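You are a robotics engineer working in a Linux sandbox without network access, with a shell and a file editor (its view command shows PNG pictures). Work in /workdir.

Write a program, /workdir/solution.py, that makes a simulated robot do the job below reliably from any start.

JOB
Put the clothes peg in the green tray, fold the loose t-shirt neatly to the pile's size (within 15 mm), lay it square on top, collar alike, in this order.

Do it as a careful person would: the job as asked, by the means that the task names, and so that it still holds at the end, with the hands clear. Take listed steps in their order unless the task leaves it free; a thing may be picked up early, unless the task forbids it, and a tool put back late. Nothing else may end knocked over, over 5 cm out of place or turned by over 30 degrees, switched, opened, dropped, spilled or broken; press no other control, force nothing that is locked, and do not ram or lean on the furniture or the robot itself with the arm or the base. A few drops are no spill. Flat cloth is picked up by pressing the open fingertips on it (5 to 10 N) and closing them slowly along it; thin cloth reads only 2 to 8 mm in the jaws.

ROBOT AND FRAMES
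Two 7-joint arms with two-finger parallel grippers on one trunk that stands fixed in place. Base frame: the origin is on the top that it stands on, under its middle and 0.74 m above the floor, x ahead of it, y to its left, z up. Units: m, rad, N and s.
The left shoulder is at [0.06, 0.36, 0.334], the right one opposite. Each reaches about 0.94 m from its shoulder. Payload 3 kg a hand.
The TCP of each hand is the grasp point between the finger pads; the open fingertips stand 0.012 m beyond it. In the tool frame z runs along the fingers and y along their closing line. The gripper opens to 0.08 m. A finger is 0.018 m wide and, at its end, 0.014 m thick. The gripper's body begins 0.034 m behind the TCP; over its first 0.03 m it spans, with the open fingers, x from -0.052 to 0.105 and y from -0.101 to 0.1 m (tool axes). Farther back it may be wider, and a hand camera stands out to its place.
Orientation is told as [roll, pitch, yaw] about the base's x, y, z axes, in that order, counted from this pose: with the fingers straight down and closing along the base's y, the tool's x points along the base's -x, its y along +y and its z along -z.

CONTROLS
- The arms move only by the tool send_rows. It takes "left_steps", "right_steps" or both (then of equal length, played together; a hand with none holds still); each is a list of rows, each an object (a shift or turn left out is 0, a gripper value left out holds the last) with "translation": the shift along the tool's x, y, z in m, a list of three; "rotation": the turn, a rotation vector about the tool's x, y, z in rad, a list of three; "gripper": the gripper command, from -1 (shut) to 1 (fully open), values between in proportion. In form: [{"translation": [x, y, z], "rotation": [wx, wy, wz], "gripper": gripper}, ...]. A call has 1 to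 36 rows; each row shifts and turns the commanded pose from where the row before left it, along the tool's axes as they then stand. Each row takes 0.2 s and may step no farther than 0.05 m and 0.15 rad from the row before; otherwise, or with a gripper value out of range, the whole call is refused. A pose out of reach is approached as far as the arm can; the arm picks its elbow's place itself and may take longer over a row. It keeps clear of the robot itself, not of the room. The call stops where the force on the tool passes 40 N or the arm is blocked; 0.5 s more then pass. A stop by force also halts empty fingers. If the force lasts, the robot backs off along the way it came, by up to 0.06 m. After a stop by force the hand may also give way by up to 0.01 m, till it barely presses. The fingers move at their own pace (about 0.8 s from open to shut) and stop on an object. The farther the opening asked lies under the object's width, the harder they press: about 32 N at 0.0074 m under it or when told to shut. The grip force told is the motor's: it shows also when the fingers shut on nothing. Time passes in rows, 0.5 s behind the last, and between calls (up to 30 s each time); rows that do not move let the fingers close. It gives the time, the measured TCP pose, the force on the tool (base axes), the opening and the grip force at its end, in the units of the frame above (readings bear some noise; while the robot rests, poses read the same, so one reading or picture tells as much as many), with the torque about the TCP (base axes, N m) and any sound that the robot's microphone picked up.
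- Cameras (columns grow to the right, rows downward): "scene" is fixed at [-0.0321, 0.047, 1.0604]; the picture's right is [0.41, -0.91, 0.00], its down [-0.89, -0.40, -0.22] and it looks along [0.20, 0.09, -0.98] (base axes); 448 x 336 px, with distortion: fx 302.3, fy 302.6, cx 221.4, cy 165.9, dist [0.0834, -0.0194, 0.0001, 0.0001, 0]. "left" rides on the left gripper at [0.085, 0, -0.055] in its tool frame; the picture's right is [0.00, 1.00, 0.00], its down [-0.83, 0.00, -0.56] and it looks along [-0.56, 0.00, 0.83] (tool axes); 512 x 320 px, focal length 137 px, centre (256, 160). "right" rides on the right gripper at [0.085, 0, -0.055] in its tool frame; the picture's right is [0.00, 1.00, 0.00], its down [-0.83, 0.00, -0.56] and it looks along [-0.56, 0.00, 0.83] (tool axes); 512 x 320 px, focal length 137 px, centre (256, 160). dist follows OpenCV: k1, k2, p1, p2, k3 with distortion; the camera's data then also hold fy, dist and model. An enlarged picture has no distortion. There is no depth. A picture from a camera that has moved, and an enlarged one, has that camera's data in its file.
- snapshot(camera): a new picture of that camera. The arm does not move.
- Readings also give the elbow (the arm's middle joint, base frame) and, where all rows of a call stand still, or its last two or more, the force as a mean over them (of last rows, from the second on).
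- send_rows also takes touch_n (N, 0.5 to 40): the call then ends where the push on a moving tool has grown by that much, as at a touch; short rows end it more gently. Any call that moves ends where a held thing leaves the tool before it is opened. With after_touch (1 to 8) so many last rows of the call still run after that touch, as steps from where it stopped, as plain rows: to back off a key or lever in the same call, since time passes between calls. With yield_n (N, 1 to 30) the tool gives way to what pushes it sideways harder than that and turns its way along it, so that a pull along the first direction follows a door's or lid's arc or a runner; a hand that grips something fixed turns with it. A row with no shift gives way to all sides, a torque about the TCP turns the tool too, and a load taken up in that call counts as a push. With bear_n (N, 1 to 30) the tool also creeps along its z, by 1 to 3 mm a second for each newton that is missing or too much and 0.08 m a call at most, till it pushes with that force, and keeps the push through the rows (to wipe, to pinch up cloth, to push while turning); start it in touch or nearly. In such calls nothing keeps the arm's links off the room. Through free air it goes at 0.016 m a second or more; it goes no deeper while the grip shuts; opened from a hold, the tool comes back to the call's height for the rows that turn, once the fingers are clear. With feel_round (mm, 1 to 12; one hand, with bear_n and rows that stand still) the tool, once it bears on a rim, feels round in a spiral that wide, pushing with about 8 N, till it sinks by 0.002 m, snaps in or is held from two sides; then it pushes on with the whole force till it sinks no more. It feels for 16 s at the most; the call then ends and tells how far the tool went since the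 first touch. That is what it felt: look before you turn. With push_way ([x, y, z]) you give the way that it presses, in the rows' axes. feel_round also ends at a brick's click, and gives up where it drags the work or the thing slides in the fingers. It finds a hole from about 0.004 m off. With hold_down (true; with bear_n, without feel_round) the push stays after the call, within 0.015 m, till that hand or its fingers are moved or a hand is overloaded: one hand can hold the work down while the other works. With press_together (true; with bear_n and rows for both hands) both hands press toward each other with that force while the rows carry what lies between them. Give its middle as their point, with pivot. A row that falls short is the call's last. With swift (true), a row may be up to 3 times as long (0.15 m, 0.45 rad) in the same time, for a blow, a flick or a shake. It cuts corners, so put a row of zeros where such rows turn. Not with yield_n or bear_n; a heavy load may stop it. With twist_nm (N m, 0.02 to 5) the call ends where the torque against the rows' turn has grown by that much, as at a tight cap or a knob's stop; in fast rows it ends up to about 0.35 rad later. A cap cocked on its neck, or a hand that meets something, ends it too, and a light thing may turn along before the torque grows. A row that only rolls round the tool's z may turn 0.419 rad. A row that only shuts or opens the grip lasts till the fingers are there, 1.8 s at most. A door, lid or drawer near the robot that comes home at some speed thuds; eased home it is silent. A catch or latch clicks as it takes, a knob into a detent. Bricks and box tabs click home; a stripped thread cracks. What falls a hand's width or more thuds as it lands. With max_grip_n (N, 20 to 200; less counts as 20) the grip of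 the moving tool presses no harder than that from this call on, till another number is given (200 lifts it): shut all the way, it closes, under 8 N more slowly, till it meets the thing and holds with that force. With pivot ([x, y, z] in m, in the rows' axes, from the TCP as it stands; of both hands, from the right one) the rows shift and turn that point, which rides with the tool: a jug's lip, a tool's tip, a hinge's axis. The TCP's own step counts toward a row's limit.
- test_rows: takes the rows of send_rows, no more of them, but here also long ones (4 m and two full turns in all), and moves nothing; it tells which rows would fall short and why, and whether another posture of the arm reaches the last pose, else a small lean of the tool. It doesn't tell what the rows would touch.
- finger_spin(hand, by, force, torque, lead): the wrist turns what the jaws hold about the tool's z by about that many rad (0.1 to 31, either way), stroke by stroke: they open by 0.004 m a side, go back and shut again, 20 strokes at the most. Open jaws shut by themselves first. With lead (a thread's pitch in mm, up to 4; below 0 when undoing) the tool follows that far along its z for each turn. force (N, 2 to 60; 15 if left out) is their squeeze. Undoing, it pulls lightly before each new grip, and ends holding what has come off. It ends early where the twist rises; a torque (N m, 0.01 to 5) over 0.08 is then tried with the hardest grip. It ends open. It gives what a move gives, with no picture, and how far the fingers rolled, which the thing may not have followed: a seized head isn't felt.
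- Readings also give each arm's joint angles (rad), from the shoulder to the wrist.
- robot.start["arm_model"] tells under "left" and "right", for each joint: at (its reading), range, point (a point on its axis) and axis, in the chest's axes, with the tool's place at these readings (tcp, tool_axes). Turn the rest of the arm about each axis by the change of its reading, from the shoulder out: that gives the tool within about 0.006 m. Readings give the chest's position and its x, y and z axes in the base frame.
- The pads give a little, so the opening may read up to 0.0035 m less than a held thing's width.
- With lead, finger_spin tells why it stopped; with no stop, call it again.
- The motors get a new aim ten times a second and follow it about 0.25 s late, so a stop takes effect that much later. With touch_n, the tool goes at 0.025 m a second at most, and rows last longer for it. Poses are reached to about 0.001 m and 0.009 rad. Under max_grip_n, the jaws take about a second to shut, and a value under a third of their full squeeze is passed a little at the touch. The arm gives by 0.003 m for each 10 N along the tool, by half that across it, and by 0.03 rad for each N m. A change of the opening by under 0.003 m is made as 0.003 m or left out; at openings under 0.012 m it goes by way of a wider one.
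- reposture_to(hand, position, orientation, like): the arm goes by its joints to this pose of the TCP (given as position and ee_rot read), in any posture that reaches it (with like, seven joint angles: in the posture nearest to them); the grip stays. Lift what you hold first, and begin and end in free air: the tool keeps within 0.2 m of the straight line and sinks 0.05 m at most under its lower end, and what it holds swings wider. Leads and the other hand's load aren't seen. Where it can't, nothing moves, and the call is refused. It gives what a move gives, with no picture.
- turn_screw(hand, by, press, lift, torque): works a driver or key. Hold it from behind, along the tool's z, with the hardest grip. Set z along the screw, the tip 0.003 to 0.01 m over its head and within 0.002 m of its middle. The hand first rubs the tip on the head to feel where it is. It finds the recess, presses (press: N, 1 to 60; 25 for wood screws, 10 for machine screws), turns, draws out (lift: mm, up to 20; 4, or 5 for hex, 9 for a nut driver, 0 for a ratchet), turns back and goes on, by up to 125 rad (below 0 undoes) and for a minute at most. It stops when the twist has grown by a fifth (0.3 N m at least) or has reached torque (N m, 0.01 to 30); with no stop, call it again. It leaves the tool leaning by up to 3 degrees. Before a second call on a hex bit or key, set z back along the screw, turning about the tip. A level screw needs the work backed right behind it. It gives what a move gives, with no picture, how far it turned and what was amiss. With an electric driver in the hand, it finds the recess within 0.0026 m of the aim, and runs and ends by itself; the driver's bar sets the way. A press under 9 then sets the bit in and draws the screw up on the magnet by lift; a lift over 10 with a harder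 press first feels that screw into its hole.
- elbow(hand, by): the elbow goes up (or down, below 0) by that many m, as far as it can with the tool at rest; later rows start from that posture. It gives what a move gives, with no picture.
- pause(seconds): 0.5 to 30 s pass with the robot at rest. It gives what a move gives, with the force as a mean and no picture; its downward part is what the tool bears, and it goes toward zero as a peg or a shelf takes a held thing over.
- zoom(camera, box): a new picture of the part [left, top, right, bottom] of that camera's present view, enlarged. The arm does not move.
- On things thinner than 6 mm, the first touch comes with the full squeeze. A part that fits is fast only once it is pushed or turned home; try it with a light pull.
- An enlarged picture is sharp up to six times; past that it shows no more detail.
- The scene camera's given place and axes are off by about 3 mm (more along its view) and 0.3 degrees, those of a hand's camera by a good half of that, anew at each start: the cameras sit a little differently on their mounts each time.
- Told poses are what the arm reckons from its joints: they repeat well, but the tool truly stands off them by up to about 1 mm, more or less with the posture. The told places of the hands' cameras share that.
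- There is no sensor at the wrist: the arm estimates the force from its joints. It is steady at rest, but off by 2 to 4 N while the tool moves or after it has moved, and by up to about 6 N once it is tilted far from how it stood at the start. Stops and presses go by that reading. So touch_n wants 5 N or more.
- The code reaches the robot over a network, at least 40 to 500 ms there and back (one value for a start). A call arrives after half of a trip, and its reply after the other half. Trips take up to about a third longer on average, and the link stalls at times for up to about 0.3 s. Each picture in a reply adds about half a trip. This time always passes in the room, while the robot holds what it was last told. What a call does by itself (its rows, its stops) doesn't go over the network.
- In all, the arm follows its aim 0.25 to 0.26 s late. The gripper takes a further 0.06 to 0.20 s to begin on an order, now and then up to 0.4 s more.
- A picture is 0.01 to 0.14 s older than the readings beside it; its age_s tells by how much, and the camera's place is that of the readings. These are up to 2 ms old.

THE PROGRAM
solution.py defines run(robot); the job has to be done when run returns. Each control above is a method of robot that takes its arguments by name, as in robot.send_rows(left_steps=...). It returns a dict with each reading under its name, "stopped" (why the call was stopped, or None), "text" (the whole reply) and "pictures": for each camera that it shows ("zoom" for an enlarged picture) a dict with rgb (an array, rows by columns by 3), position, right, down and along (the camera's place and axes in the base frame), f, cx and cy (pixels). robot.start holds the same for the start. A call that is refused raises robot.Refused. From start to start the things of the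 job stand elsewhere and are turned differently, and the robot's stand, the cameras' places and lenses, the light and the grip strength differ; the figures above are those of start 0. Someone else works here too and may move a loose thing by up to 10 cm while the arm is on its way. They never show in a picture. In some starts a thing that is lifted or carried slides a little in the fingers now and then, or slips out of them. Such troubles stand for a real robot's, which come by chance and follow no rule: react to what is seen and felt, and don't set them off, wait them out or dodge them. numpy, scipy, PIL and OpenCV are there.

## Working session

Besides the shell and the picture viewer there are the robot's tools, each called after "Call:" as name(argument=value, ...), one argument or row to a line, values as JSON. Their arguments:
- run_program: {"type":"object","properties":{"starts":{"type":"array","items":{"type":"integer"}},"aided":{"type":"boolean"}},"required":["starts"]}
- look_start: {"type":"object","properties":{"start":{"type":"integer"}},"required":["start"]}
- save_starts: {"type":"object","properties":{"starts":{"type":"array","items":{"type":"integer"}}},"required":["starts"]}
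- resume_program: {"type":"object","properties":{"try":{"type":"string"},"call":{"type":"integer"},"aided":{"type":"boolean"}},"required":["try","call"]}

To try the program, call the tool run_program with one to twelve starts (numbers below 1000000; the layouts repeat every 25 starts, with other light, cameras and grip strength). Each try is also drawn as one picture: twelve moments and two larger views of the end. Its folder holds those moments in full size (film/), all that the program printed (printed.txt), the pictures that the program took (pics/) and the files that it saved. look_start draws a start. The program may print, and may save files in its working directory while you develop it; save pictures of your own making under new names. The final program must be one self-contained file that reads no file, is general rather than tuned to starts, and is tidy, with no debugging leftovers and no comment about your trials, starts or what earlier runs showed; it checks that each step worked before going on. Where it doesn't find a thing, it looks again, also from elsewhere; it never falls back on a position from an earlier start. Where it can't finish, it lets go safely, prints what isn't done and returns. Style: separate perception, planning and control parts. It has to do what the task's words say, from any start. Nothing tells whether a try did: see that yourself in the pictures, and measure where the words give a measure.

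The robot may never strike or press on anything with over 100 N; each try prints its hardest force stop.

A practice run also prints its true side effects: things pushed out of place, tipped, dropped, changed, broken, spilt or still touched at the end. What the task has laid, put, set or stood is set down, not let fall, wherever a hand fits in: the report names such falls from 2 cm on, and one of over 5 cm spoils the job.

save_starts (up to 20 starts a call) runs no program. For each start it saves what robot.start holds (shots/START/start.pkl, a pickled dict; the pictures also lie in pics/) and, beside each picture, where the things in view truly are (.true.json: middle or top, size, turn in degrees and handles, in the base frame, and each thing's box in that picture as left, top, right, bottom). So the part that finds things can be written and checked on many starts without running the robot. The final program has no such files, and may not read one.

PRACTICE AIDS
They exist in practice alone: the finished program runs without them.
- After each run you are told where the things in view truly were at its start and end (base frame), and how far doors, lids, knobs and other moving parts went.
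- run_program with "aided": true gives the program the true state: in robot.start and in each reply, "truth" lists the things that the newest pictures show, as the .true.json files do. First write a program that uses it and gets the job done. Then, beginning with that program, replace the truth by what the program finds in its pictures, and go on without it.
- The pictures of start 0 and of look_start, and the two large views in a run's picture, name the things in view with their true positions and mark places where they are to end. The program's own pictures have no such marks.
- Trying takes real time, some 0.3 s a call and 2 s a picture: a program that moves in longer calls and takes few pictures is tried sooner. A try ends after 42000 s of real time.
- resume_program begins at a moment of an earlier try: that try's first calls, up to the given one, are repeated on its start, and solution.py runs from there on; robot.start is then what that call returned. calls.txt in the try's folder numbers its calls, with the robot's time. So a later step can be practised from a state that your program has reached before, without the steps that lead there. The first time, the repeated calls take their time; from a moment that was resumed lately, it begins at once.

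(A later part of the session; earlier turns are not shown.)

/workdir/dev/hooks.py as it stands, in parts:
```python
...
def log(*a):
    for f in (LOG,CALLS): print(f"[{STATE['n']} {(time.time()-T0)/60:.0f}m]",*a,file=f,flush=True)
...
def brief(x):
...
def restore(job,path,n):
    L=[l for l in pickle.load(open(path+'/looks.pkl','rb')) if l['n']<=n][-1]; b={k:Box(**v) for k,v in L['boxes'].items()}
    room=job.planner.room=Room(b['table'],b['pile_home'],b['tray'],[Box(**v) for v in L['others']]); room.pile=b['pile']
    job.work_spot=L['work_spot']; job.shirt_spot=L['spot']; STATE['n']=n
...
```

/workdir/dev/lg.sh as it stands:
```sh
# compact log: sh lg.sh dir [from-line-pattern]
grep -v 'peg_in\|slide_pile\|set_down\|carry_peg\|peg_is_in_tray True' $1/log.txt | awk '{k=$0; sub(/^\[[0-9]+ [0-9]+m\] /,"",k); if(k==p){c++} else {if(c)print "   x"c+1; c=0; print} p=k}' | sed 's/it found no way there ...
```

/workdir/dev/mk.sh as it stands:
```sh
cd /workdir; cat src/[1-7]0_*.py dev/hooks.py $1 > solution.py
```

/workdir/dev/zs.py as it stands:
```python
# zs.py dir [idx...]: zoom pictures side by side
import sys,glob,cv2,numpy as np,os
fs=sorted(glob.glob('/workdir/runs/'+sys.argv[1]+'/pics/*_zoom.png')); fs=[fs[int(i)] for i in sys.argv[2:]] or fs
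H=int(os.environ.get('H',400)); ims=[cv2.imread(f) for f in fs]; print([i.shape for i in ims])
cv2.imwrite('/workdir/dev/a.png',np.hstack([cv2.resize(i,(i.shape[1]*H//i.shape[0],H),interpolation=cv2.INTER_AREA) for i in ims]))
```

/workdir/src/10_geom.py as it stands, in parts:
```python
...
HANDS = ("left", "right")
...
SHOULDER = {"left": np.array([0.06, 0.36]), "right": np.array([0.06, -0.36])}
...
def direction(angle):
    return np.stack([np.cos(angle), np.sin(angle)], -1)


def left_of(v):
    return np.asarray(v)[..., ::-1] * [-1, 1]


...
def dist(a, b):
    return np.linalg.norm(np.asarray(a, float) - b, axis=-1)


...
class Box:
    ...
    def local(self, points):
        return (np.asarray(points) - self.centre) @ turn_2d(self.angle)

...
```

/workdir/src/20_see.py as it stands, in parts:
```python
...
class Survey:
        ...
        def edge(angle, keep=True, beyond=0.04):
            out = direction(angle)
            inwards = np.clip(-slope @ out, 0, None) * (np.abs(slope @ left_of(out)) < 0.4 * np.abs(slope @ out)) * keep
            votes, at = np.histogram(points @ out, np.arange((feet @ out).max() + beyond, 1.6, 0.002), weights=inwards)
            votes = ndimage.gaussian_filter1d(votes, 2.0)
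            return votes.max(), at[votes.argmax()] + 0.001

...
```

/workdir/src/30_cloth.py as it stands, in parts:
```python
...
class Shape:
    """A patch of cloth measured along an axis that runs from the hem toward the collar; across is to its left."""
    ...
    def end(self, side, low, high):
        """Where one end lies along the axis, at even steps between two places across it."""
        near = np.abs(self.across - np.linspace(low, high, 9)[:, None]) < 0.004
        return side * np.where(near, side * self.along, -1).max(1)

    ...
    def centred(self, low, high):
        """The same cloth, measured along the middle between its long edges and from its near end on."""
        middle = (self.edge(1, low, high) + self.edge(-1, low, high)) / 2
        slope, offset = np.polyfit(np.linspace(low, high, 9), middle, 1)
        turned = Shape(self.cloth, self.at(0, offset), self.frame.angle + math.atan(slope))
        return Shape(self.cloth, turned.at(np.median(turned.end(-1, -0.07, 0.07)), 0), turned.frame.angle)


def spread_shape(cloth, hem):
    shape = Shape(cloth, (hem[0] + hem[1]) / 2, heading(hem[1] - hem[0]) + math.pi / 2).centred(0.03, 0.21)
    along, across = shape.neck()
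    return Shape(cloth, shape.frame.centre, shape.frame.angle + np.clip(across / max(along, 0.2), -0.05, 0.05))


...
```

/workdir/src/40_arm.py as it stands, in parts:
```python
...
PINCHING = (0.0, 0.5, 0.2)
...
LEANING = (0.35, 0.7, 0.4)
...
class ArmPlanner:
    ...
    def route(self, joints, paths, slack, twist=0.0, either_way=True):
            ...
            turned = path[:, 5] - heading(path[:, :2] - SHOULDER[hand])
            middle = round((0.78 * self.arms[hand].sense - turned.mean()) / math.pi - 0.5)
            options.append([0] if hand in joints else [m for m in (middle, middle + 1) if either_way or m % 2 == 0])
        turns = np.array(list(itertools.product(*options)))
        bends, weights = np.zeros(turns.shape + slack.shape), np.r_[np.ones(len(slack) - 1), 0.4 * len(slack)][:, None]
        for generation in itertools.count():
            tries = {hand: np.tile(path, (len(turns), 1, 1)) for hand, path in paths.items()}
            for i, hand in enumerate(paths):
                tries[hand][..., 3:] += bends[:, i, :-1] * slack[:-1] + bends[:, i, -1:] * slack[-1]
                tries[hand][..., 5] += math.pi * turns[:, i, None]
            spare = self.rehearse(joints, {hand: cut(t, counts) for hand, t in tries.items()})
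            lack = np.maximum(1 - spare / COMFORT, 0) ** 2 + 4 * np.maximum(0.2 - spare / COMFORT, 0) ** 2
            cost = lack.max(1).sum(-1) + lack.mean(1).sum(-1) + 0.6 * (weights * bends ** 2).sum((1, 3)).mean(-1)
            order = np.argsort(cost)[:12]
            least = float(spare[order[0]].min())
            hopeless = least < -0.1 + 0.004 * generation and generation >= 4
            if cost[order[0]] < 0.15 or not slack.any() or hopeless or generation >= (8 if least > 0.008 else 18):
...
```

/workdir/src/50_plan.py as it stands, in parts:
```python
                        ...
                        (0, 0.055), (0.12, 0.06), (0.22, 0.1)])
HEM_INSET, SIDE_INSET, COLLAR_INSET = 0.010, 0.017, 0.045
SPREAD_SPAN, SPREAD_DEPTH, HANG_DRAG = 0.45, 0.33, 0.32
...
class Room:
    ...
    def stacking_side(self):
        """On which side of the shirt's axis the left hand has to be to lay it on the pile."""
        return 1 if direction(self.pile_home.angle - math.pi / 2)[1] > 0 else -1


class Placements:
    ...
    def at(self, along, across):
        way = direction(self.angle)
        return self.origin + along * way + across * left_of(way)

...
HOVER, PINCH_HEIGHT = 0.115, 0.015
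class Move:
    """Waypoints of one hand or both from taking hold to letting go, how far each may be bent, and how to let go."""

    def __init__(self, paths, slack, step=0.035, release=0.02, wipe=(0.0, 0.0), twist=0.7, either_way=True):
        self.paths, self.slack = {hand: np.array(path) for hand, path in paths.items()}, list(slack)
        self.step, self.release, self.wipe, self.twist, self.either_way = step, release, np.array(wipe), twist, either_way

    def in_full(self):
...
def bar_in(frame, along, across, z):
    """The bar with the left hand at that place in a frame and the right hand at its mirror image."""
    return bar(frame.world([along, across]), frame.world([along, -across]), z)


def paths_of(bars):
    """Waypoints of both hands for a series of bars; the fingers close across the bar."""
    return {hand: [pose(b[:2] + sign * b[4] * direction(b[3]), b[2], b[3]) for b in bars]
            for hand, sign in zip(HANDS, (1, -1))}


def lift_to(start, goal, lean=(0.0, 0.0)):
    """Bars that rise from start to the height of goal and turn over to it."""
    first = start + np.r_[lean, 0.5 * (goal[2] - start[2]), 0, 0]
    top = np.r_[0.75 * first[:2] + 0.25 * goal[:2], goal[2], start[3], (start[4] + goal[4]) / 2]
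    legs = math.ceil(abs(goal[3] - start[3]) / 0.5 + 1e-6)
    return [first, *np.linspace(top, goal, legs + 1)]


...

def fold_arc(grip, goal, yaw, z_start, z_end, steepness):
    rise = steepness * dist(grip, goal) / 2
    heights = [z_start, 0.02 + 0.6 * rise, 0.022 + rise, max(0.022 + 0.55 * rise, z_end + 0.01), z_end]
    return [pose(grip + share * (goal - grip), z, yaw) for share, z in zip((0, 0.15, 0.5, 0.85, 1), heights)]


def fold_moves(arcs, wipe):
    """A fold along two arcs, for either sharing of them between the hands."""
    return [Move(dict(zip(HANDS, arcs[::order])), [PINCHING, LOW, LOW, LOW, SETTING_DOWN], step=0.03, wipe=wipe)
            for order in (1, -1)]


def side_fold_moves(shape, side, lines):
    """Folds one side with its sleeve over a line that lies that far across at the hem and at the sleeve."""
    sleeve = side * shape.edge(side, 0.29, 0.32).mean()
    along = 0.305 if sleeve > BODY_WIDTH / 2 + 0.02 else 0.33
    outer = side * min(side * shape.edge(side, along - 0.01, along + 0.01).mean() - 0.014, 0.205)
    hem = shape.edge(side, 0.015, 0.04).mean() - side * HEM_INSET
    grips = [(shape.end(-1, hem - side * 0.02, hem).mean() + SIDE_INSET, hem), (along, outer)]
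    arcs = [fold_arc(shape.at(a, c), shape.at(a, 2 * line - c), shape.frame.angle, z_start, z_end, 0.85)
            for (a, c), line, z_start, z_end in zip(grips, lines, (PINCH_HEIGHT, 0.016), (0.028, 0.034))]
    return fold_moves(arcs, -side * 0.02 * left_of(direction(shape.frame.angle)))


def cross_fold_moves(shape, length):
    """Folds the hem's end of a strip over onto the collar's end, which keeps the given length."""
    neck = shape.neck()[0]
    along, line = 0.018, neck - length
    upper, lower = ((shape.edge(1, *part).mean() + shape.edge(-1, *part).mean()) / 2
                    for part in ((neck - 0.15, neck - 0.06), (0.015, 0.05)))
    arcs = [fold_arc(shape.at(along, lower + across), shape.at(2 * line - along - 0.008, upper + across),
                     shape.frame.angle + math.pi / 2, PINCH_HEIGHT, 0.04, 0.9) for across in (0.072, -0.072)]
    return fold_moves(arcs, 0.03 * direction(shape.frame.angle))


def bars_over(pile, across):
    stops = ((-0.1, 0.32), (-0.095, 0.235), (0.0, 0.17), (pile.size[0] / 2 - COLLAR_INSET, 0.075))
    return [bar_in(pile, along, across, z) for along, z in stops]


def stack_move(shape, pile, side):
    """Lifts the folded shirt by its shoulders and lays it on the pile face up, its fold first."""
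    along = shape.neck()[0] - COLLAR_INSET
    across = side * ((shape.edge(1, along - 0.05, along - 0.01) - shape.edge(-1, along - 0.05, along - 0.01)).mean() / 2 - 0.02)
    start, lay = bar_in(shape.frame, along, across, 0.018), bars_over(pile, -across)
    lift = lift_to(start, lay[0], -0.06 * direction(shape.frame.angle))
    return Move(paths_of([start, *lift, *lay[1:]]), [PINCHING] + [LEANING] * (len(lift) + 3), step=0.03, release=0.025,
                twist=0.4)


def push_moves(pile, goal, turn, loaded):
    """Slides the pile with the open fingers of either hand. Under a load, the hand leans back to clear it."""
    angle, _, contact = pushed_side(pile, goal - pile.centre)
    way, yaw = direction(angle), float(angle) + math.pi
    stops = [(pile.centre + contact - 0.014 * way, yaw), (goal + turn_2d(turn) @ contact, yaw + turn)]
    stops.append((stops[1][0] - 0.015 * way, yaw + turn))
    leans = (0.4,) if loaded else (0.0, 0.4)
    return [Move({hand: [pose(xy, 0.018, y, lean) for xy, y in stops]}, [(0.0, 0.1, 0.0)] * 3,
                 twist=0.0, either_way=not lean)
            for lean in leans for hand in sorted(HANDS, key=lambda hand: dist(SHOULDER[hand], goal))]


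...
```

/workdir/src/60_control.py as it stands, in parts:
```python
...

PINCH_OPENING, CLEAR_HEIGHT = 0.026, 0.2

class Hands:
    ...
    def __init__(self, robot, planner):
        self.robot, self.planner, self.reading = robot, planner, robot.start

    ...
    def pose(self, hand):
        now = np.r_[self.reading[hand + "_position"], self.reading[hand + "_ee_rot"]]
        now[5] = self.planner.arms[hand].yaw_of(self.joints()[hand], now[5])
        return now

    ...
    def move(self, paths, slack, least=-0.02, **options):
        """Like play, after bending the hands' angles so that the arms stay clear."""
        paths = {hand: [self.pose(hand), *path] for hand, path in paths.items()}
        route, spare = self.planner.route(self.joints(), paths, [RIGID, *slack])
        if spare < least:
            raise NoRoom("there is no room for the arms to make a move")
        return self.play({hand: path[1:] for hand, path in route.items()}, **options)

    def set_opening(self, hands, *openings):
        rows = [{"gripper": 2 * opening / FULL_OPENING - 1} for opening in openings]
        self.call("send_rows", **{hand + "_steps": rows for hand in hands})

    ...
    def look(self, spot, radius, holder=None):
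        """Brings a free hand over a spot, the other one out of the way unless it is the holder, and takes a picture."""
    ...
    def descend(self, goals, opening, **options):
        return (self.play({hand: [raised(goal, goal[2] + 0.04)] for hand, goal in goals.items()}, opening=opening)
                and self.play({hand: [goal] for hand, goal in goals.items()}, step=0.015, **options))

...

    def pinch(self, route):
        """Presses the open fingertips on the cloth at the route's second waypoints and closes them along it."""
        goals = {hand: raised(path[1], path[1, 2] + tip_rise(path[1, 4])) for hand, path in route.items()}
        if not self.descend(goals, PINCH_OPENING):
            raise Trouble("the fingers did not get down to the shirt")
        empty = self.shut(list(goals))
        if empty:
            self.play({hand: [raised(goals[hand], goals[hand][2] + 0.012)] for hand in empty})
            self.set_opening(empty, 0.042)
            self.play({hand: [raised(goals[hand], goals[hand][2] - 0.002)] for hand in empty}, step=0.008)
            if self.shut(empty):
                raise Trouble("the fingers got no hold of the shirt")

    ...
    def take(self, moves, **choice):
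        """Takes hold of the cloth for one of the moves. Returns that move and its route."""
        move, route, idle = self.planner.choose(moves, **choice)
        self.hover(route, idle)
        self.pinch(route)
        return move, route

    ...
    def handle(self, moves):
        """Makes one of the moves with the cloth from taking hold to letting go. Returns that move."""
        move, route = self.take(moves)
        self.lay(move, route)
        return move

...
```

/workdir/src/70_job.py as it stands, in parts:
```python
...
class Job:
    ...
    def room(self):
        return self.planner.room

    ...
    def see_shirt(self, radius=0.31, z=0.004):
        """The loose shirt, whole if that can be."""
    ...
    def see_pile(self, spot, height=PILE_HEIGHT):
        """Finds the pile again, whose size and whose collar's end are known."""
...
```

View /workdir/dev/a.png

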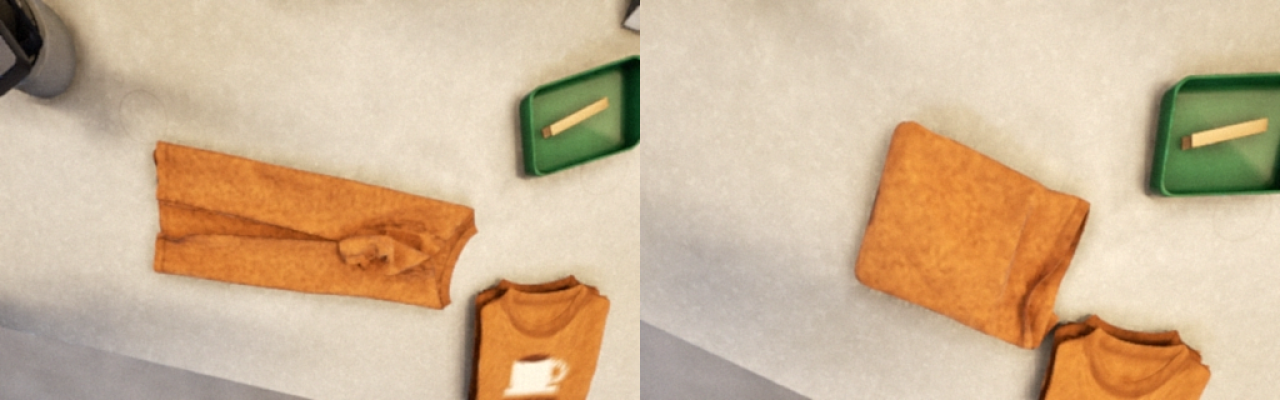

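```bash
cd /workdir/dev; cat calls.py | cut -c1-200; grep -h see_pile ../runs/031_start*/log.txt | grep Box | sed 's/.*,\[/[/' | head -12 | tr '\n' ' '; python - <<'E'
import glob,re,numpy as np
rows=[]
for f in sorted(glob.glob('/workdir/runs/03[12]_*/calllog.txt')):
    L=open(f).read().split('\n'); hist={'left':[],'right':[]}
    for l in L:
        m=re.match(r'\s+(left|right) p=(\[.*?\]) rot=(\[.*?\]) F=(\[.*?\]) w=(\S+)',l)
        if m: hist[m[1]].append((eval(m[2]),eval(m[3]),eval(m[4]),float(m[5])))
        if '] shut' in l:
            for h,w in eval(l.split('shut')[1]).items():
                a,b=hist[h][-2:]
                if w<0.0095: rows.append((w,a[3],a[0][2],a[1][0],a[1][1],a[2][2],b[2][2],f.split('start')[1].split('/')[0],l.split()[0][1:],h[0]))
print(); print(len(rows))
for r in rows:
    if r[0]<0.0007 or r[1]>0.035: print(*r)
ok=np.array([r[:7] for r in rows if r[0]>0.0007 and r[1]<0.035]); np.set_printoptions(precision=4,suppress=True); print(np.percentile(ok,[0,10,50,90,100],axis=0))
E
```

```text
import re,numpy as np
def parse(d):
    """list of calls: n,name,text, state of both arms after"""
    out=[]; st={}
    for l in open(d+'/calllog.txt'):
        if l.startswith('#'):
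            st=dict(st); out.append(dict(n=int(l.split()[0][1:]),name=l.split()[1],arg=l.split()[2],text='',st=st,moved=[]))
        m=re.match(r'\s+(left|right) p=(\[.*?\]) rot=(\[.*?\]) F=(\[.*?\]) w=(\S+) g=(\S+) J=(\[.*?\])',l)
        if m: st[m[1]]=dict(p=np.array(eval(m[2])),rot=np.array(eval(m[3])),F=np.array(eval(m[4])),w=float(m[5]),J=np.array(eval(m[7]))); out[-1]['moved'].append(m[1])
        if l.startswith('    TEXT'): out[-1]['text']=re.sub(r'\|? ?hardest press[^|]*','',l[9:].strip())
    return out
[0.23  0.187]) [0.229 0.186]) [0.228 0.183]) [0.229 0.184]) [0.23  0.186]) [0.23  0.186]) [0.23  0.186]) [0.227 0.186]) [0.225 0.185]) [0.24  0.201]) [0.238 0.203]) [0.24  0.203]) 
185
0.0043 0.0415 0.018 0.007 0.279 5.5 4.6 0 125 l
0.0 0.0262 0.0186 0.0 0.108 6.7 8.4 12 64 r
0.0046 0.0422 0.0172 0.0 0.115 5.0 7.4 12 68 r
0.0 0.0262 0.0171 0.002 0.368 0.5 2.9 12 76 l
0.0026 0.0417 0.0154 0.002 0.368 0.3 0.3 12 80 l
0.0 0.0264 0.0149 0.0 0.01 2.6 2.7 12 174 r
0.0037 0.0417 0.0146 -0.005 0.008 4.0 6.5 12 178 r
0.0 0.026 0.0174 0.002 0.379 5.9 6.8 13 90 l
0.0034 0.0418 0.0165 0.003 0.377 8.6 7.0 13 94 l
0.0 0.0262 0.0186 0.0 -0.157 -0.7 0.0 13 140 r
0.0066 0.0418 0.0176 0.002 -0.157 0.6 1.1 13 144 r
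0.0 0.0262 0.0168 0.003 0.139 0.5 -0.1 14 104 l
0.0027 0.0414 0.0157 0.0 0.147 5.1 7.0 14 108 l
0.0 0.0255 0.0211 0.012 -0.028 14.4 14.2 17 80 r
0.0007 0.0409 0.0197 0.016 -0.035 25.0 22.5 17 84 r
0.0046 0.0416 0.0134 -0.002 -0.004 0.5 0.2 17 124 l
0.0 0.0255 0.017 0.0 -0.227 1.9 1.1 17 180 l
0.0038 0.0416 0.0164 -0.003 -0.227 1.7 2.5 17 184 l
0.0 0.0255 0.018 0.0 0.203 0.6 0.7 17 215 r
0.0035 0.042 0.0161 -0.002 0.204 1.7 3.3 17 219 r
0.0 0.0343 0.017 0.0 0.4 -1.3 -1.2 2 33 l
0.0 0.0259 0.0165 -0.002 0.049 1.0 2.1 2 172 l
0.0032 0.0416 0.0147 0.0 0.056 1.6 3.5 2 176 l
0.0 0.0345 0.0236 0.197 0.396 0.3 0.8 4 29 r
0.0 0.0258 0.0154 -0.002 -0.002 11.4 2.9 4 88 r
0.0039 0.0418 0.0153 -0.002 0.007 4.7 6.2 4 92 r
0.0 0.0262 0.0162 -0.002 0.08 0.9 1.9 4 204 r
0.0039 0.0423 0.0157 0.001 0.087 5.1 5.7 4 208 r
0.0 0.026 0.0172 0.002 0.265 -1.3 -0.8 6 90 l
0.0029 0.0415 0.0149 0.004 0.265 -1.2 -1.0 6 94 l
0.0 0.0262 0.0178 -0.003 -0.161 7.9 6.6 13 142 r
0.008 0.042 0.0167 -0.003 -0.159 7.3 9.3 13 146 r
[[ 0.0011  0.0213  0.0148 -0.017  -0.339  -1.7    -2.    ]
 [ 0.0019  0.0255  0.0157 -0.004  -0.2248  0.2     0.7   ]
 [ 0.0026  0.026   0.0171  0.      0.002   2.9     3.5   ]
 [ 0.0052  0.0264  0.019   0.004   0.4406  7.18    6.9   ]
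 [ 0.0082  0.0266  0.0225  0.007   0.497  18.6    13.2   ]]
```

View /workdir/runs/032_start13/film.png

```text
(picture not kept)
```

```bash
cd /workdir/dev; cat > fs.py <<'E'
# fs.py dirs: truth at fold stages
import sys,pickle,numpy as np,glob
np.set_printoptions(precision=3,suppress=True,linewidth=200)
for d in sys.argv[1:]:
  for f in sorted(glob.glob(f'/workdir/runs/{d}/looks.pkl')):
    LL=pickle.load(open(f,'rb')); idx=[i for i,L in enumerate(LL) if L['stage'] not in('lay_flat','make_room','attempt','g','hang_and_spread')]
    if not idx: continue
    print(f.split('/')[-2]); fr=None
    for L in LL[max(idx[0]-1,0):]:
        t=L['truth']
        if not t: continue
        oc=np.array(t['own_corners']+[t['neck']]); c=np.array(t['corners'])
        if fr is None:
            o=oc[:2,:2].mean(0); u=oc[4,:2]-o; u/=np.linalg.norm(u); fr=np.array([u,[-u[1],u[0]]]).T
        loc=lambda p:' '.join('%d,%d'%tuple(q) for q in ((p[:,:2]-o)@fr*1000).round())
        print(' ',L['n'],L['stage'][:10],'own',loc(oc),'| rect',loc(c),'| top',t['top_z'],t['lies_open'])
E
python fs.py '031_*'; ls ../runs | tr '\n' ' ' | cut -c1-700
```

```text
031_start13
  105 lay_flat own 2,-159 -2,159 310,187 313,-172 421,0 | rect -2,159 2,-159 363,-192 359,191 | top 0.03 0.95
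  120 fold_shirt own 0,-153 -1,20 308,-13 311,-171 420,1 | rect 0,89 0,-153 360,-191 417,80 | top 0.031 0.71
  135 fold_shirt own -2,-44 -4,7 305,-11 284,-27 416,-2 | rect -5,77 -5,-93 429,-57 414,77 | top 0.048 0.47
  156 fold_shirt own 0,-38 9,6 44,-22 27,-56 -64,-15 | rect -61,57 -54,-83 170,-82 163,84 | top 0.041 0.27
031_start14
  279 lay_flat own 1,-152 -1,152 334,178 314,-164 414,0 | rect 1,-152 364,-164 355,182 -1,152 | top 0.045 0.89
  294 fold_shirt own 1,-153 -1,9 346,16 314,-164 415,-1 | rect 1,-153 364,-164 417,70 -7,75 | top 0.039 0.67
  309 fold_shirt own 0,-60 -4,1 349,22 294,-56 414,0 | rect 0,-104 404,-81 416,70 -11,68 | top 0.041 0.5
  324 fold_shirt own 0,-62 -4,-7 60,-2 31,-127 -24,-17 | rect -30,52 1,-108 171,-96 175,80 | top 0.058 0.26
031_start17
  195 lay_flat own -17,-147 17,147 355,197 317,-216 412,0 | rect 314,-226 351,208 7,152 -17,-147 | top 0.031 0.91
  210 fold_shirt own -19,-144 15,21 287,8 317,-216 410,2 | rect 314,-226 405,77 -13,84 -19,-144 | top 0.044 0.71
  229 fold_shirt own -23,-51 13,22 286,37 313,18 406,3 | rect 414,-46 403,79 -14,85 -25,-95 | top 0.044 0.52
031_start2
  219 lay_flat own 2,-154 -2,154 310,161 311,-205 422,0 | rect 363,-185 358,188 -6,157 -1,-158 | top 0.037 0.93
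  234 fold_shirt own -3,-147 -3,23 307,2 304,-204 419,2 | rect 357,-185 431,50 -4,87 -6,-150 | top 0.037 0.69
031_start4
  219 lay_flat own -6,-147 6,147 317,133 302,-176 413,0 | rect 363,-183 355,182 6,147 -9,-158 | top 0.028 0.89
  234 fold_shirt own -11,-141 1,4 338,35 299,-172 412,4 | rect 361,-178 427,55 -3,59 -13,-148 | top 0.03 0.66
  249 fold_shirt own -8,-83 -1,-1 337,36 292,-48 413,-2 | rect -11,-117 404,-90 413,65 -5,56 | top 0.036 0.5
  264 fold_shirt own -7,-82 -4,-1 72,14 28,-65 -55,-12 | rect -44,-104 169,-105 157,73 -71,30 | top 0.037 0.28
031_start6
  178 lay_flat own -1,-152 1,152 329,149 335,-236 427,0 | rect 335,-236 351,189 -2,160 -1,-152 | top 0.034 0.93
  195 fold_shirt own -1,-153 -1,16 330,33 334,-237 423,4 | rect 334,-237 430,60 -9,81 -1,-153 | top 0.048 0.74
004_start0 005_start1 005_start21 005_start4 005_start5 006_start5 007_start105 007_start130 007_start155 007_start180 007_start30 007_start5 007_start55 007_start80 008_start105 008_start130 008_start155 008_start180 008_start30 008_start5 008_start55 008_start80 009_start55 010_start55 011_start55 012_start55 013_start0 013_start1 013_start5 014_start55 015_start55 016_start55 017_start55 018_start55 019_start55 020_start55 021_start55 022_start55 023_start55 024_start55 025_start55 026_start55 027_start55 028_start55 029_start200 029_start201 029_start202 029_start203 029_start204 029_start205 029_start206 029_start207 029_start208 029_start209 029_start210 029_start211 030_start212 030_s
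```

```bash
cd /workdir; python - <<'E'
p='src/50_plan.py'; s=open(p).read()
s=s.replace("COLLAR_INSET = 0.010, 0.017, 0.045","COLLAR_INSET = 0.010, 0.017, 0.032")
s=s.replace("""    def __init__(self, paths, slack, step=0.035, release=0.02, wipe=(0.0, 0.0), twist=0.7, either_way=True):
        self.paths, self.slack = {hand: np.array(path) for hand, path in paths.items()}, list(slack)
        self.step, self.release, self.wipe, self.twist, self.either_way = step, release, np.array(wipe), twist, either_way
""","""    def __init__(self, paths, slack, step=0.035, bite=0.026, release=0.02, wipe=(0.0, 0.0), twist=0.7, either_way=True):
        self.paths, self.slack = {hand: np.array(path) for hand, path in paths.items()}, list(slack)
        self.step, self.bite, self.release, self.wipe = step, bite, release, np.array(wipe)
        self.twist, self.either_way = twist, either_way
""")
a=s.index("def side_fold_moves"); b=s.index("def push_moves")
s=s[:a]+'''def side_fold_moves(shape, side, lines):
    """Folds one side by hem and shoulder, so that the fold lies that far across at each; the sleeve falls back on it."""
    shoulder = side * min(side * shape.edge(side, 0.34, 0.36).mean() - 0.012, 0.168)
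    hem = shape.edge(side, 0.015, 0.04).mean() - side * HEM_INSET
    grips = [(shape.end(-1, hem - side * 0.02, hem).mean() + SIDE_INSET, hem), (0.35, shoulder)]
    arcs = [fold_arc(shape.at(a, c), shape.at(a, 2 * (line + side * loss) - c), shape.frame.angle, z_end, 0.85)
            for (a, c), line, loss, z_end in zip(grips, lines, (0.006, 0.012), (0.026, 0.032))]
    return fold_moves(arcs, -side * 0.008 * left_of(direction(shape.frame.angle)))


def cross_fold_moves(shape, length):
    """Folds the hem's end of a strip over onto the collar's end, which keeps the given length."""
    neck = shape.neck()[0]
    along, line = 0.014, neck - length - 0.008
    upper, lower = ((shape.edge(1, *part).mean() + shape.edge(-1, *part).mean()) / 2
                    for part in ((neck - 0.15, neck - 0.06), (0.015, 0.05)))
    arcs = [fold_arc(shape.at(along, lower + across), shape.at(2 * line - along, upper + across),
                     shape.frame.angle + math.pi / 2, 0.045, 0.9) for across in (0.072, -0.072)]
    return fold_moves(arcs, 0.008 * direction(shape.frame.angle))


def bars_over(pile, across):
    stops = ((-0.11, 0.32), (-0.105, 0.24), (0.0, 0.18), (pile.size[0] / 2 - COLLAR_INSET - 0.008, 0.075))
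    return [bar_in(pile, along, -across, z) for along, z in stops]


def stack_move(shape, pile, side):
    """Lifts the folded shirt by its shoulders and lays it on the pile face up, its fold first."""
    along = shape.neck()[0] - COLLAR_INSET
    across = side * ((shape.edge(1, along - 0.05, along - 0.01) - shape.edge(-1, along - 0.05, along - 0.01)).mean() / 2 - 0.02)
    start, lay = bar_in(shape.frame, along, across, 0.016), bars_over(pile, across)
    lift = lift_to(start, lay[0], -0.06 * direction(shape.frame.angle))
    return Move(paths_of([start, *lift, *lay[1:]]), [PINCHING] + [LEANING] * (len(lift) + 3), step=0.03, bite=0.042,
                release=0.03, wipe=0.02 * direction(pile.angle), twist=0.4)


'''+s[b:]
s=s.replace("def fold_arc(grip, goal, yaw, z_start, z_end, steepness):","def fold_arc(grip, goal, yaw, z_end, steepness):").replace("heights = [z_start, 0.02","heights = [PINCH_HEIGHT, 0.02")
open(p,'w').write(s)
p='src/60_control.py'; s=open(p).read()
s=s.replace("PINCH_OPENING, CLEAR_HEIGHT = 0.026, 0.2","CLEAR_HEIGHT = 0.2").replace("def pinch(self, route):","def pinch(self, route, bite):").replace("self.descend(goals, PINCH_OPENING)","self.descend(goals, bite)").replace("self.set_opening(empty, 0.042)","self.set_opening(empty, bite + 0.014)").replace("self.pinch(route)","self.pinch(route, move.bite)")
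open(p,'w').write(s)
E
cat > dev/xm.py <<'E'
def measure(shape,tag):
    n=shape.neck(); mm=lambda a:(np.array(a)*1000).round().astype(int)
    log(tag,brief(shape),'neck',mm(n),'ends',mm(shape.end(-1,-0.07,0.07)[::2]),mm(shape.end(1,-0.07,0.07)[::2]),'edges',mm(shape.edge(1,0.02,n[0]-0.04)),mm(shape.edge(-1,0.02,n[0]-0.04)))
    t=STATE['truth']
    if t: log('  truth',mm(shape.frame.local(np.array(t['own_corners']+[t['neck']])[:,:2])).tolist(),'rect',mm(shape.frame.local(np.array(t['corners'])[:,:2])).tolist(),t['top_z'],t['lies_open'])
def on_pile(job,pile):
    pic=job.hands.look(pile.centre,0.18); t=STATE['truth']; mm=lambda a:(np.array(a)*1000).round().astype(int)
    if t: log('  final',mm(pile.local(np.array(t['own_corners']+[t['neck']])[:,:2])).tolist(),'rect',mm(pile.local(np.array(t['corners'])[:,:2])).tolist(),t['top_z'],t['lies_open'])
E
cat > dev/x1.py <<'E'
def experiment(job):
    restore(job,'/workdir/runs/031_start13',105)
    cloth=job.see_shirt(); shape=spread_shape(cloth,cloth.hem()); measure(shape,'flat'); half=0.0945
    for side in (1,-1):
        job.hands.handle(side_fold_moves(shape,side,(side*half,side*half)))
        shape=Shape(job.see_shirt(0.26),shape.frame.centre,shape.frame.angle); measure(shape,'side')
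    shape=shape.centred(0.03,0.36)
    job.hands.handle(cross_fold_moves(shape,0.227))
    job.shirt_spot=shape.at(0.32,0)
    shape=Shape(job.see_shirt(0.2,0.012),shape.at(0.2,0),shape.frame.angle).centred(0.03,0.17); measure(shape,'package')
    job.see_pile(job.room.pile.centre); pile=job.room.pile
    job.hands.handle([stack_move(shape,pile,job.room.stacking_side())])
    on_pile(job,pile)
E
cat dev/xm.py >> dev/hooks.py; sh dev/mk.sh dev/x1.py
```

```text
(no output)
```

Call:
resume_program(
  try="031_start13",
  call=103,
  aided=true,
)

```text
start 13: the program ran to its end; ended at 385 s after 73 calls; force stops 0; side effects: none; picture: runs/033_start13/film.png
truly, at the start (base frame, m): clothes peg middle [0.12, 0.08, 0.007], turned -98.0 degrees; green tray top [0.399, 0.535, 0.004], turned 166.0 degrees; orange t-shirt middle [0.35, 0.151, 0.022], its own corners (two of the hem, then the upper outer ends) [[0.403, 0.135, 0.003], [0.343, 0.149, 0.002], [0.367, 0.219, 0.001], [0.306, 0.036, 0.002]], the middle of its top edge [0.292, 0.155, 0.002], 22% lying open; green tray middle [0.399, 0.535, 0.014], turned 76.0 degrees; price sign middle [0.362, 0.727, 0.067], turned 45.0 degrees; folded orange t-shirt middle [0.661, 0.374, 0.031], turned 66.0 degrees; folded orange t-shirt middle [0.653, 0.384, 0.01], turned 63.0 degrees
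truly, at the end (base frame, m): orange t-shirt middle [0.669, 0.385, 0.059], its own corners (two of the hem, then the upper outer ends) [[0.552, 0.415, 0.055], [0.611, 0.481, 0.062], [0.695, 0.46, 0.054], [0.646, 0.345, 0.063]], the middle of its top edge [0.589, 0.399, 0.067], 25% lying open; folded orange t-shirt middle [0.672, 0.383, 0.031], turned 63.0 degrees; folded orange t-shirt middle [0.657, 0.389, 0.01], turned 63.0 degrees; green tray middle [0.399, 0.535, 0.014], turned 76.0 degrees
```

```bash
cd /workdir; W=260 sh dev/lg.sh runs/033_start13; sed -i 's/^cv2.imwrite.*/ims=[cv2.resize(i,(H*8\/\/5,H),interpolation=cv2.INTER_AREA) for i in ims]; C=int(os.environ.get("C",3)); C=min(C,len(ims)); ims+=[ims[0]*0]*(-len(ims)%C); cv2.imwrite("\/workdir\/dev\/a.png",np.vstack([np.hstack(ims[i:i+C]) for i in range(0,len(ims),C)]))/; s/; print(\[i.shape for i in ims\])//; s/400/300/' dev/zs.py; python dev/zs.py 033_start13
```

```text
[107 12m] C([.356 .186],area .141,print False) hem ([.097 .129],[ .333 -.075])
[107 12m] flat Shape(Box([.218 .026],49,[. .])) neck [428 0] ends [-1 -1 0 1 4] [418 419 415 422 419] edges [160 159 160 162 163 174 211 203 152] [-157 -158 -158 -158 -159 -173 -203 -199 -144]
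[107 12m] truth [[1, -158], [-3, 160], [309, 188], [312, -171], [420, 1]] rect [[-3, 160], [1, -158], [362, -192], [358, 192]] .03 .95
[107 12m] choose [.009] 1 {L: ([.115, .136], [.196, .066]), R: ([.321, .4], [.42, .314])}
[108 12m] reposture_to REFUSED 
[112 13m] shut {L: .003, R: .0024}
[122 14m] C([.38 .161],area .110,print False)
[122 14m] side Shape(Box([.218 .026],49,[. .])) neck [424 8] ends [ -7 -7 -9 -13 -15] [412 422 412 416 421] edges [ 84 85 90 94 99 103 105 107 96] [-154 -153 -153 -152 -153 -174 -199 -197 -144]
[122 14m] truth [[-2, -154], [1, 63], [326, 103], [310, -170], [417, 7]] rect [[-15, 76], [-2, -154], [358, -186], [412, 86]] .038 .74
[122 14m] choose [.025] 1 {L: ([.332, -.062], [.261, -.0]), R: ([.574, .18], [.475, .265])}
[127 15m] shut {L: .003, R: .0}
[131 16m] shut {R: .0036}
[141 17m] C([.364 .175],area .078,print False)
[141 17m] side Shape(Box([.218 .026],49,[. .])) neck [431 -22] ends [-12 -5 -4 -3 -1] [429 419 421 432 399] edges [77 75 77 79 82 84 84 87 72] [ -99 -102 -104 -104 -104 -103 -104 -103 -100]
[141 17m] truth [[-7, -52], [13, 54], [337, 78], [310, -66], [423, -22]] rect [[-2, 71], [-7, -98], [417, -100], [422, 58]] .038 .53
[141 17m] choose [.009] 1 {L: ([.178, .072], [.426, .361]), R: ([.288, -.022], [.535, .267])}
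[146 18m] shut {L: .003, R: .0016}
[152 19m] reposture_to REFUSED 
[156 19m] C([.431 .256],area .039,print False)
[156 19m] package Shape(Box([.36 .179],49,[. .])) neck [220 -16] ends [-2 -1 0 3 7] [216 207 209 224 200] edges [95 96 94 95 93 93 92 88 88] [-96 -94 -94 -94 -91 -93 -92 -92 -91]
[156 19m] truth [[192, -33], [197, 66], [141, 82], [101, -53], [213, -16]] rect [[20, 99], [1, -89], [204, -93], [214, 63]] .062 .27
[160 20m] < see_pile Box([.671 .382],154,[.229 .185])
[160 20m] choose [-.005] 1 {L: ([.432, .366], [.618, .486]), R: ([.538, .273], [.557, .36])}
[165 21m] shut {L: .0052, R: .0036}
[174 25m] final [[122, 23], [97, -63], [12, -80], [6, 45], [81, 21]] rect [[128, 53], [-68, 88], [-96, -88], [106, -78]] .087 .25
[176 25m] END
```

View /workdir/dev/a.png

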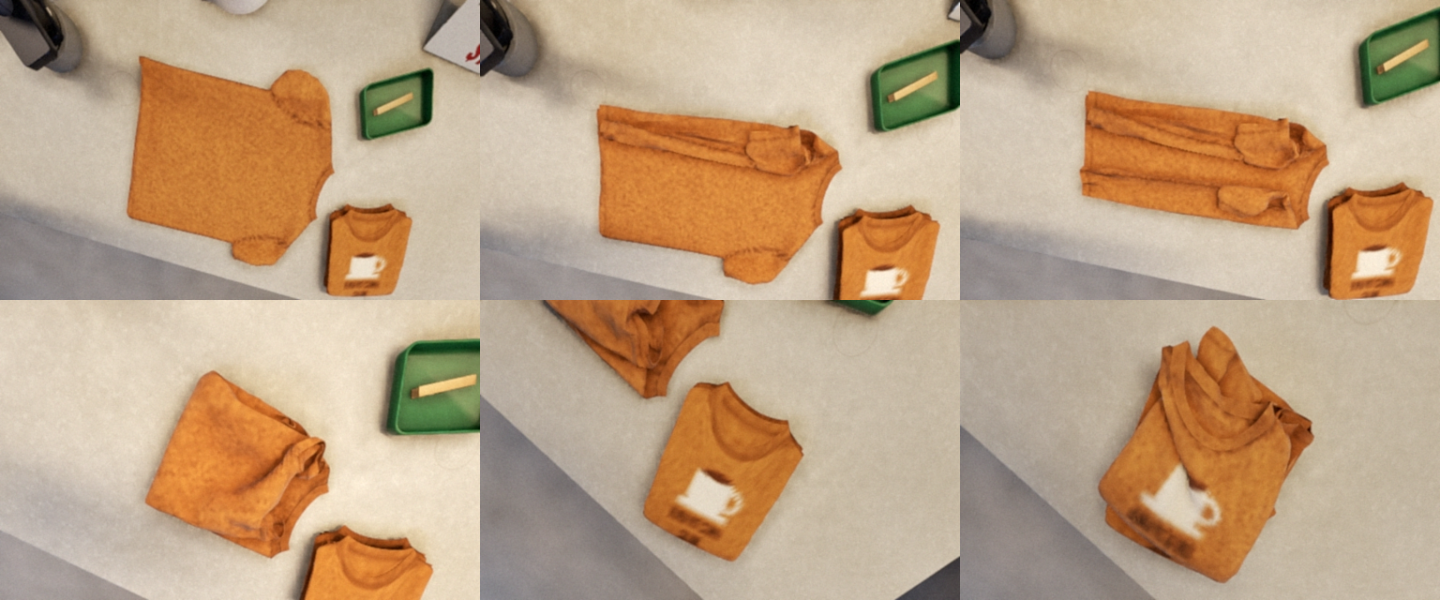

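```bash
cd /workdir; python - <<'E'
p='src/40_arm.py'; s=open(p).read()
s=s.replace("""                tries[hand][..., 3:] += bends""","""                tries[hand][..., 3:5] *= 1 - 2 * (turns[:, i, None, None] % 2)
                tries[hand][..., 3:] += bends""")
open(p,'w').write(s)
E
cat > dev/x1.py <<'E'
def sleeve_moves(shape,side,kind):
    edge=side*shape.edge(side,0.29,0.33).mean()-0.012; yaw=shape.frame.angle; out=side*left_of(direction(yaw))
    if kind==0: stops=[(0,0.015,0),(-0.035,0.075,0.6),(-0.005,0.035,0.6)]; wipe=0.04
    else: stops=[(0,0.015,0),(-0.03,0.06,0),(-0.025,0.075,0)]; wipe=0.06
    path=[pose(shape.at(0.31,side*(edge+d)),z,yaw,0,side*r) for d,z,r in stops]
    return [Move({h:path},[PINCHING,(0.1,0.5,0.3),(0.1,0.5,0.3)],step=0.025,wipe=wipe*out,twist=0.3) for h in sorted(HANDS,key=lambda h:abs(dist(SHOULDER[h],path[0][:2])-0.5))]
def experiment(job):
    restore(job,'/workdir/runs/031_start13',105)
    cloth=job.see_shirt(); shape=spread_shape(cloth,cloth.hem()); half=0.0945
    job.hands.handle(sleeve_moves(shape,1,1))
    job.hands.handle(sleeve_moves(shape,-1,0))
    shape=Shape(job.see_shirt(0.28),shape.frame.centre,shape.frame.angle); measure(shape,'sleeves')
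E
sh dev/mk.sh dev/x1.py; cat > dev/last.sh <<'E'
cd /workdir; d=$(ls runs | tail -1); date; W=${W:-230} sh dev/lg.sh runs/$d | grep -v 'C(\|END\|REFUSED'; python dev/zs.py $d "$@"
E
```

```text
(no output)
```

Call:
resume_program(
  try="031_start13",
  call=103,
  aided=true,
)

```text
start 13: the program ran to its end; ended at 231 s after 4 calls; force stops 0; side effects: none; picture: runs/034_start13/film.png
truly, at the start (base frame, m): clothes peg middle [0.12, 0.08, 0.007], turned -98.0 degrees; green tray top [0.399, 0.535, 0.004], turned 166.0 degrees; orange t-shirt middle [0.35, 0.151, 0.022], its own corners (two of the hem, then the upper outer ends) [[0.403, 0.135, 0.003], [0.343, 0.149, 0.002], [0.367, 0.219, 0.001], [0.306, 0.036, 0.002]], the middle of its top edge [0.292, 0.155, 0.002], 22% lying open; green tray middle [0.399, 0.535, 0.014], turned 76.0 degrees; price sign middle [0.362, 0.727, 0.067], turned 45.0 degrees; folded orange t-shirt middle [0.661, 0.374, 0.031], turned 66.0 degrees; folded orange t-shirt middle [0.653, 0.384, 0.01], turned 63.0 degrees
truly, at the end (base frame, m): clothes peg middle [0.393, 0.535, 0.011], turned -94.0 degrees; green tray top [0.399, 0.535, 0.004], turned 166.0 degrees; orange t-shirt middle [0.363, 0.196, 0.005], its own corners (two of the hem, then the upper outer ends) [[0.338, -0.077, 0.003], [0.095, 0.128, 0.01], [0.279, 0.382, 0.001], [0.552, 0.149, 0.002]], the middle of its top edge [0.493, 0.343, 0.002], 95% lying open
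Not done ['put the peg in the tray', 'fold the t-shirt', 'lay it on the pile'] there is no room for the arms to make a move
```

```bash
sh /workdir/dev/last.sh
```

```text
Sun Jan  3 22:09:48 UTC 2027
[107 0m] choose FAILED [-.019, -.023]
[107 0m] GAVE UP there is no room for the arms to make a move
```

View /workdir/dev/a.png

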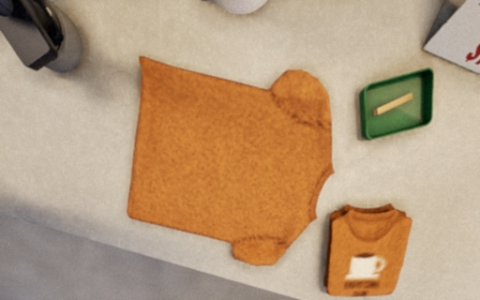

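```bash
cd /workdir; sed -i 's/; wipe=0.04/; wipe=0.01/; s/sleeve_moves(shape,1,1)/sleeve_moves(shape,1,0)/; s/sleeve_moves(shape,-1,0)/sleeve_moves(shape,-1,1)/' dev/x1.py; sh dev/mk.sh dev/x1.py
```

```text
(no output)
```

Call:
resume_program(
  try="031_start13",
  call=103,
  aided=true,
)

```text
start 13: the program ran to its end; ended at 273 s after 27 calls; force stops 0; side effects: none; picture: runs/035_start13/film.png
truly, at the start (base frame, m): clothes peg middle [0.12, 0.08, 0.007], turned -98.0 degrees; green tray top [0.399, 0.535, 0.004], turned 166.0 degrees; orange t-shirt middle [0.35, 0.151, 0.022], its own corners (two of the hem, then the upper outer ends) [[0.403, 0.135, 0.003], [0.343, 0.149, 0.002], [0.367, 0.219, 0.001], [0.306, 0.036, 0.002]], the middle of its top edge [0.292, 0.155, 0.002], 22% lying open; green tray middle [0.399, 0.535, 0.014], turned 76.0 degrees; price sign middle [0.362, 0.727, 0.067], turned 45.0 degrees; folded orange t-shirt middle [0.661, 0.374, 0.031], turned 66.0 degrees; folded orange t-shirt middle [0.653, 0.384, 0.01], turned 63.0 degrees
truly, at the end (base frame, m): clothes peg middle [0.393, 0.535, 0.011], turned -94.0 degrees; green tray top [0.399, 0.535, 0.004], turned 166.0 degrees; orange t-shirt middle [0.366, 0.198, 0.004], its own corners (two of the hem, then the upper outer ends) [[0.338, -0.074, 0.003], [0.098, 0.136, 0.01], [0.272, 0.404, 0.004], [0.564, 0.143, 0.001]], the middle of its top edge [0.498, 0.342, 0.002], 96% lying open
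```

```bash
sh /workdir/dev/last.sh; grep route /workdir/runs/03[45]*/calllog.txt | cut -c25-
```

```text
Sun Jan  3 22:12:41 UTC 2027
[107 0m] choose [-.01, -.003] 2 {L: ([.272, .39], [.268, .393])}
[112 1m] shut {L: .0032}
[116 1m] choose [.049] 1 {L: ([.566, .134], [.592, .111])}
[122 2m] shut {L: .0036}
[130 2m] sleeves Shape(Box([.218 .026],49,[. .])) neck [428 -4] ends [3 4 4 5 7] [420 420 417 424 420] edges [164 162 162 163 163 167 213 208 158] [-157 -158 -159 -159 -161 -192 -206 -206 -154]
[130 2m] truth [[3, -156], [4, 163], [320, 208], [315, -184], [422, -3]] rect [[4, 163], [3, -156], [365, -195], [365, 190]] .03 .96
3/calllog.txt:    route choose r.obase@4/5:-0.019 arms@1/5:-0.002
3/calllog.txt:    route choose l.limit@4/5:-0.023 l.under@1/5:-0.002
3/calllog.txt:    route choose r.obase@1/5:-0.010 r.under@1/5:-0.010
3/calllog.txt:    route choose l.under@3/5:-0.003 l.limit@4/5:0.002
3/calllog.txt:    route refit l.under@3/4:0.001 l.limit@3/4:0.003
```

View /workdir/dev/a.png

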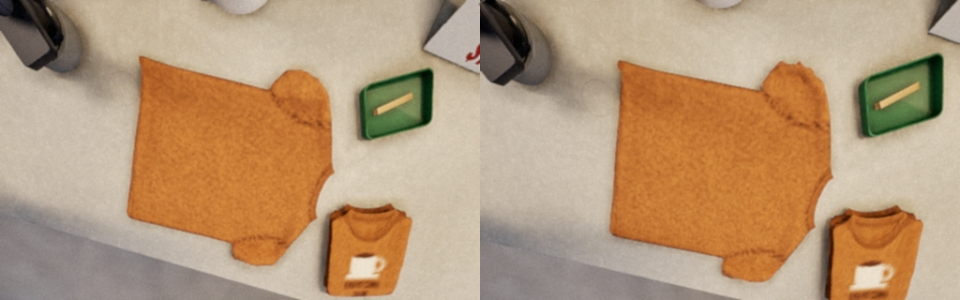

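```bash
cd /workdir; python -c "
import cv2; a=cv2.imread('runs/031_start4/film.png'); cv2.imwrite('dev/a.png',a[400:])"; cat runs/031_start8/log.txt | cut -c1-170 | tail -22 | head -14; for s in 10 11; do grep -n 'cloth Cloth\|flat?' runs/031_start$s/log.txt | tail -3 | cut -c1-170; done; grep -l "print True.*hem (" runs/031*/log.txt
```

```text
[104 34m] shut {'left': 0.0034, 'right': 0.0024}
[109 37m] < lay_by_hem laid
[115 37m] cloth Cloth([0.31  0.136],area 0.141,print False,whole True) hem ([0.05  0.141],[ 0.223 -0.111])
[115 37m] flat? True Shape(Box([0.132 0.017],34,[0. 0.])) neck [0.433 0.   ] sides [0.158 0.159 0.194 0.158 0.158 0.205]
[115 37m] < lay_flat Shape(Box([0.132 0.017],34,[0. 0.]))
[115 37m] choose [0.0, 0.012] 2 {'left': ([0.286, 0.333], [0.382, 0.191]), 'right': ([0.062, 0.146], [0.123, 0.057])}
[116 37m] reposture_to REFUSED it found no way there; nothing moved
[117 37m] reposture_to REFUSED it found no way there; nothing moved
[118 37m] reposture_to REFUSED it found no way there; nothing moved
[119 37m] reposture_to REFUSED it found no way there; nothing moved
[120 37m] reposture_to REFUSED it found no way there; nothing moved
[121 37m] reposture_to REFUSED it found no way there; nothing moved
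[122 37m] reposture_to REFUSED it found no way there; nothing moved
[123 37m] reposture_to REFUSED it found no way there; nothing moved
20:[75 15m] cloth Cloth([0.349 0.104],area 0.110,print False,whole True) hem ([0.363 0.323],[0.125 0.137])
25:[91 23m] cloth Cloth([0.315 0.146],area 0.139,print False,whole True) hem ([0.054 0.131],[ 0.243 -0.107])
26:[91 23m] flat? True Shape(Box([0.148 0.015],38,[0. 0.])) neck [0.431 0.   ] sides [0.159 0.162 0.195 0.156 0.156 0.2  ]
23:[86 14m] cloth Cloth([0.362 0.157],area 0.111,print False,whole True) hem ([0.339 0.375],[0.134 0.155])
28:[102 21m] cloth Cloth([0.342 0.181],area 0.140,print False,whole True) hem ([0.091 0.119],[ 0.315 -0.081])
29:[102 21m] flat? True Shape(Box([0.198 0.024],47,[0. 0.])) neck [0.435 0.   ] sides [0.159 0.16  0.203 0.158 0.159 0.194]
runs/031_start0/log.txt
runs/031_start12/log.txt
runs/031_start14/log.txt
runs/031_start17/log.txt
runs/031_start6/log.txt
```

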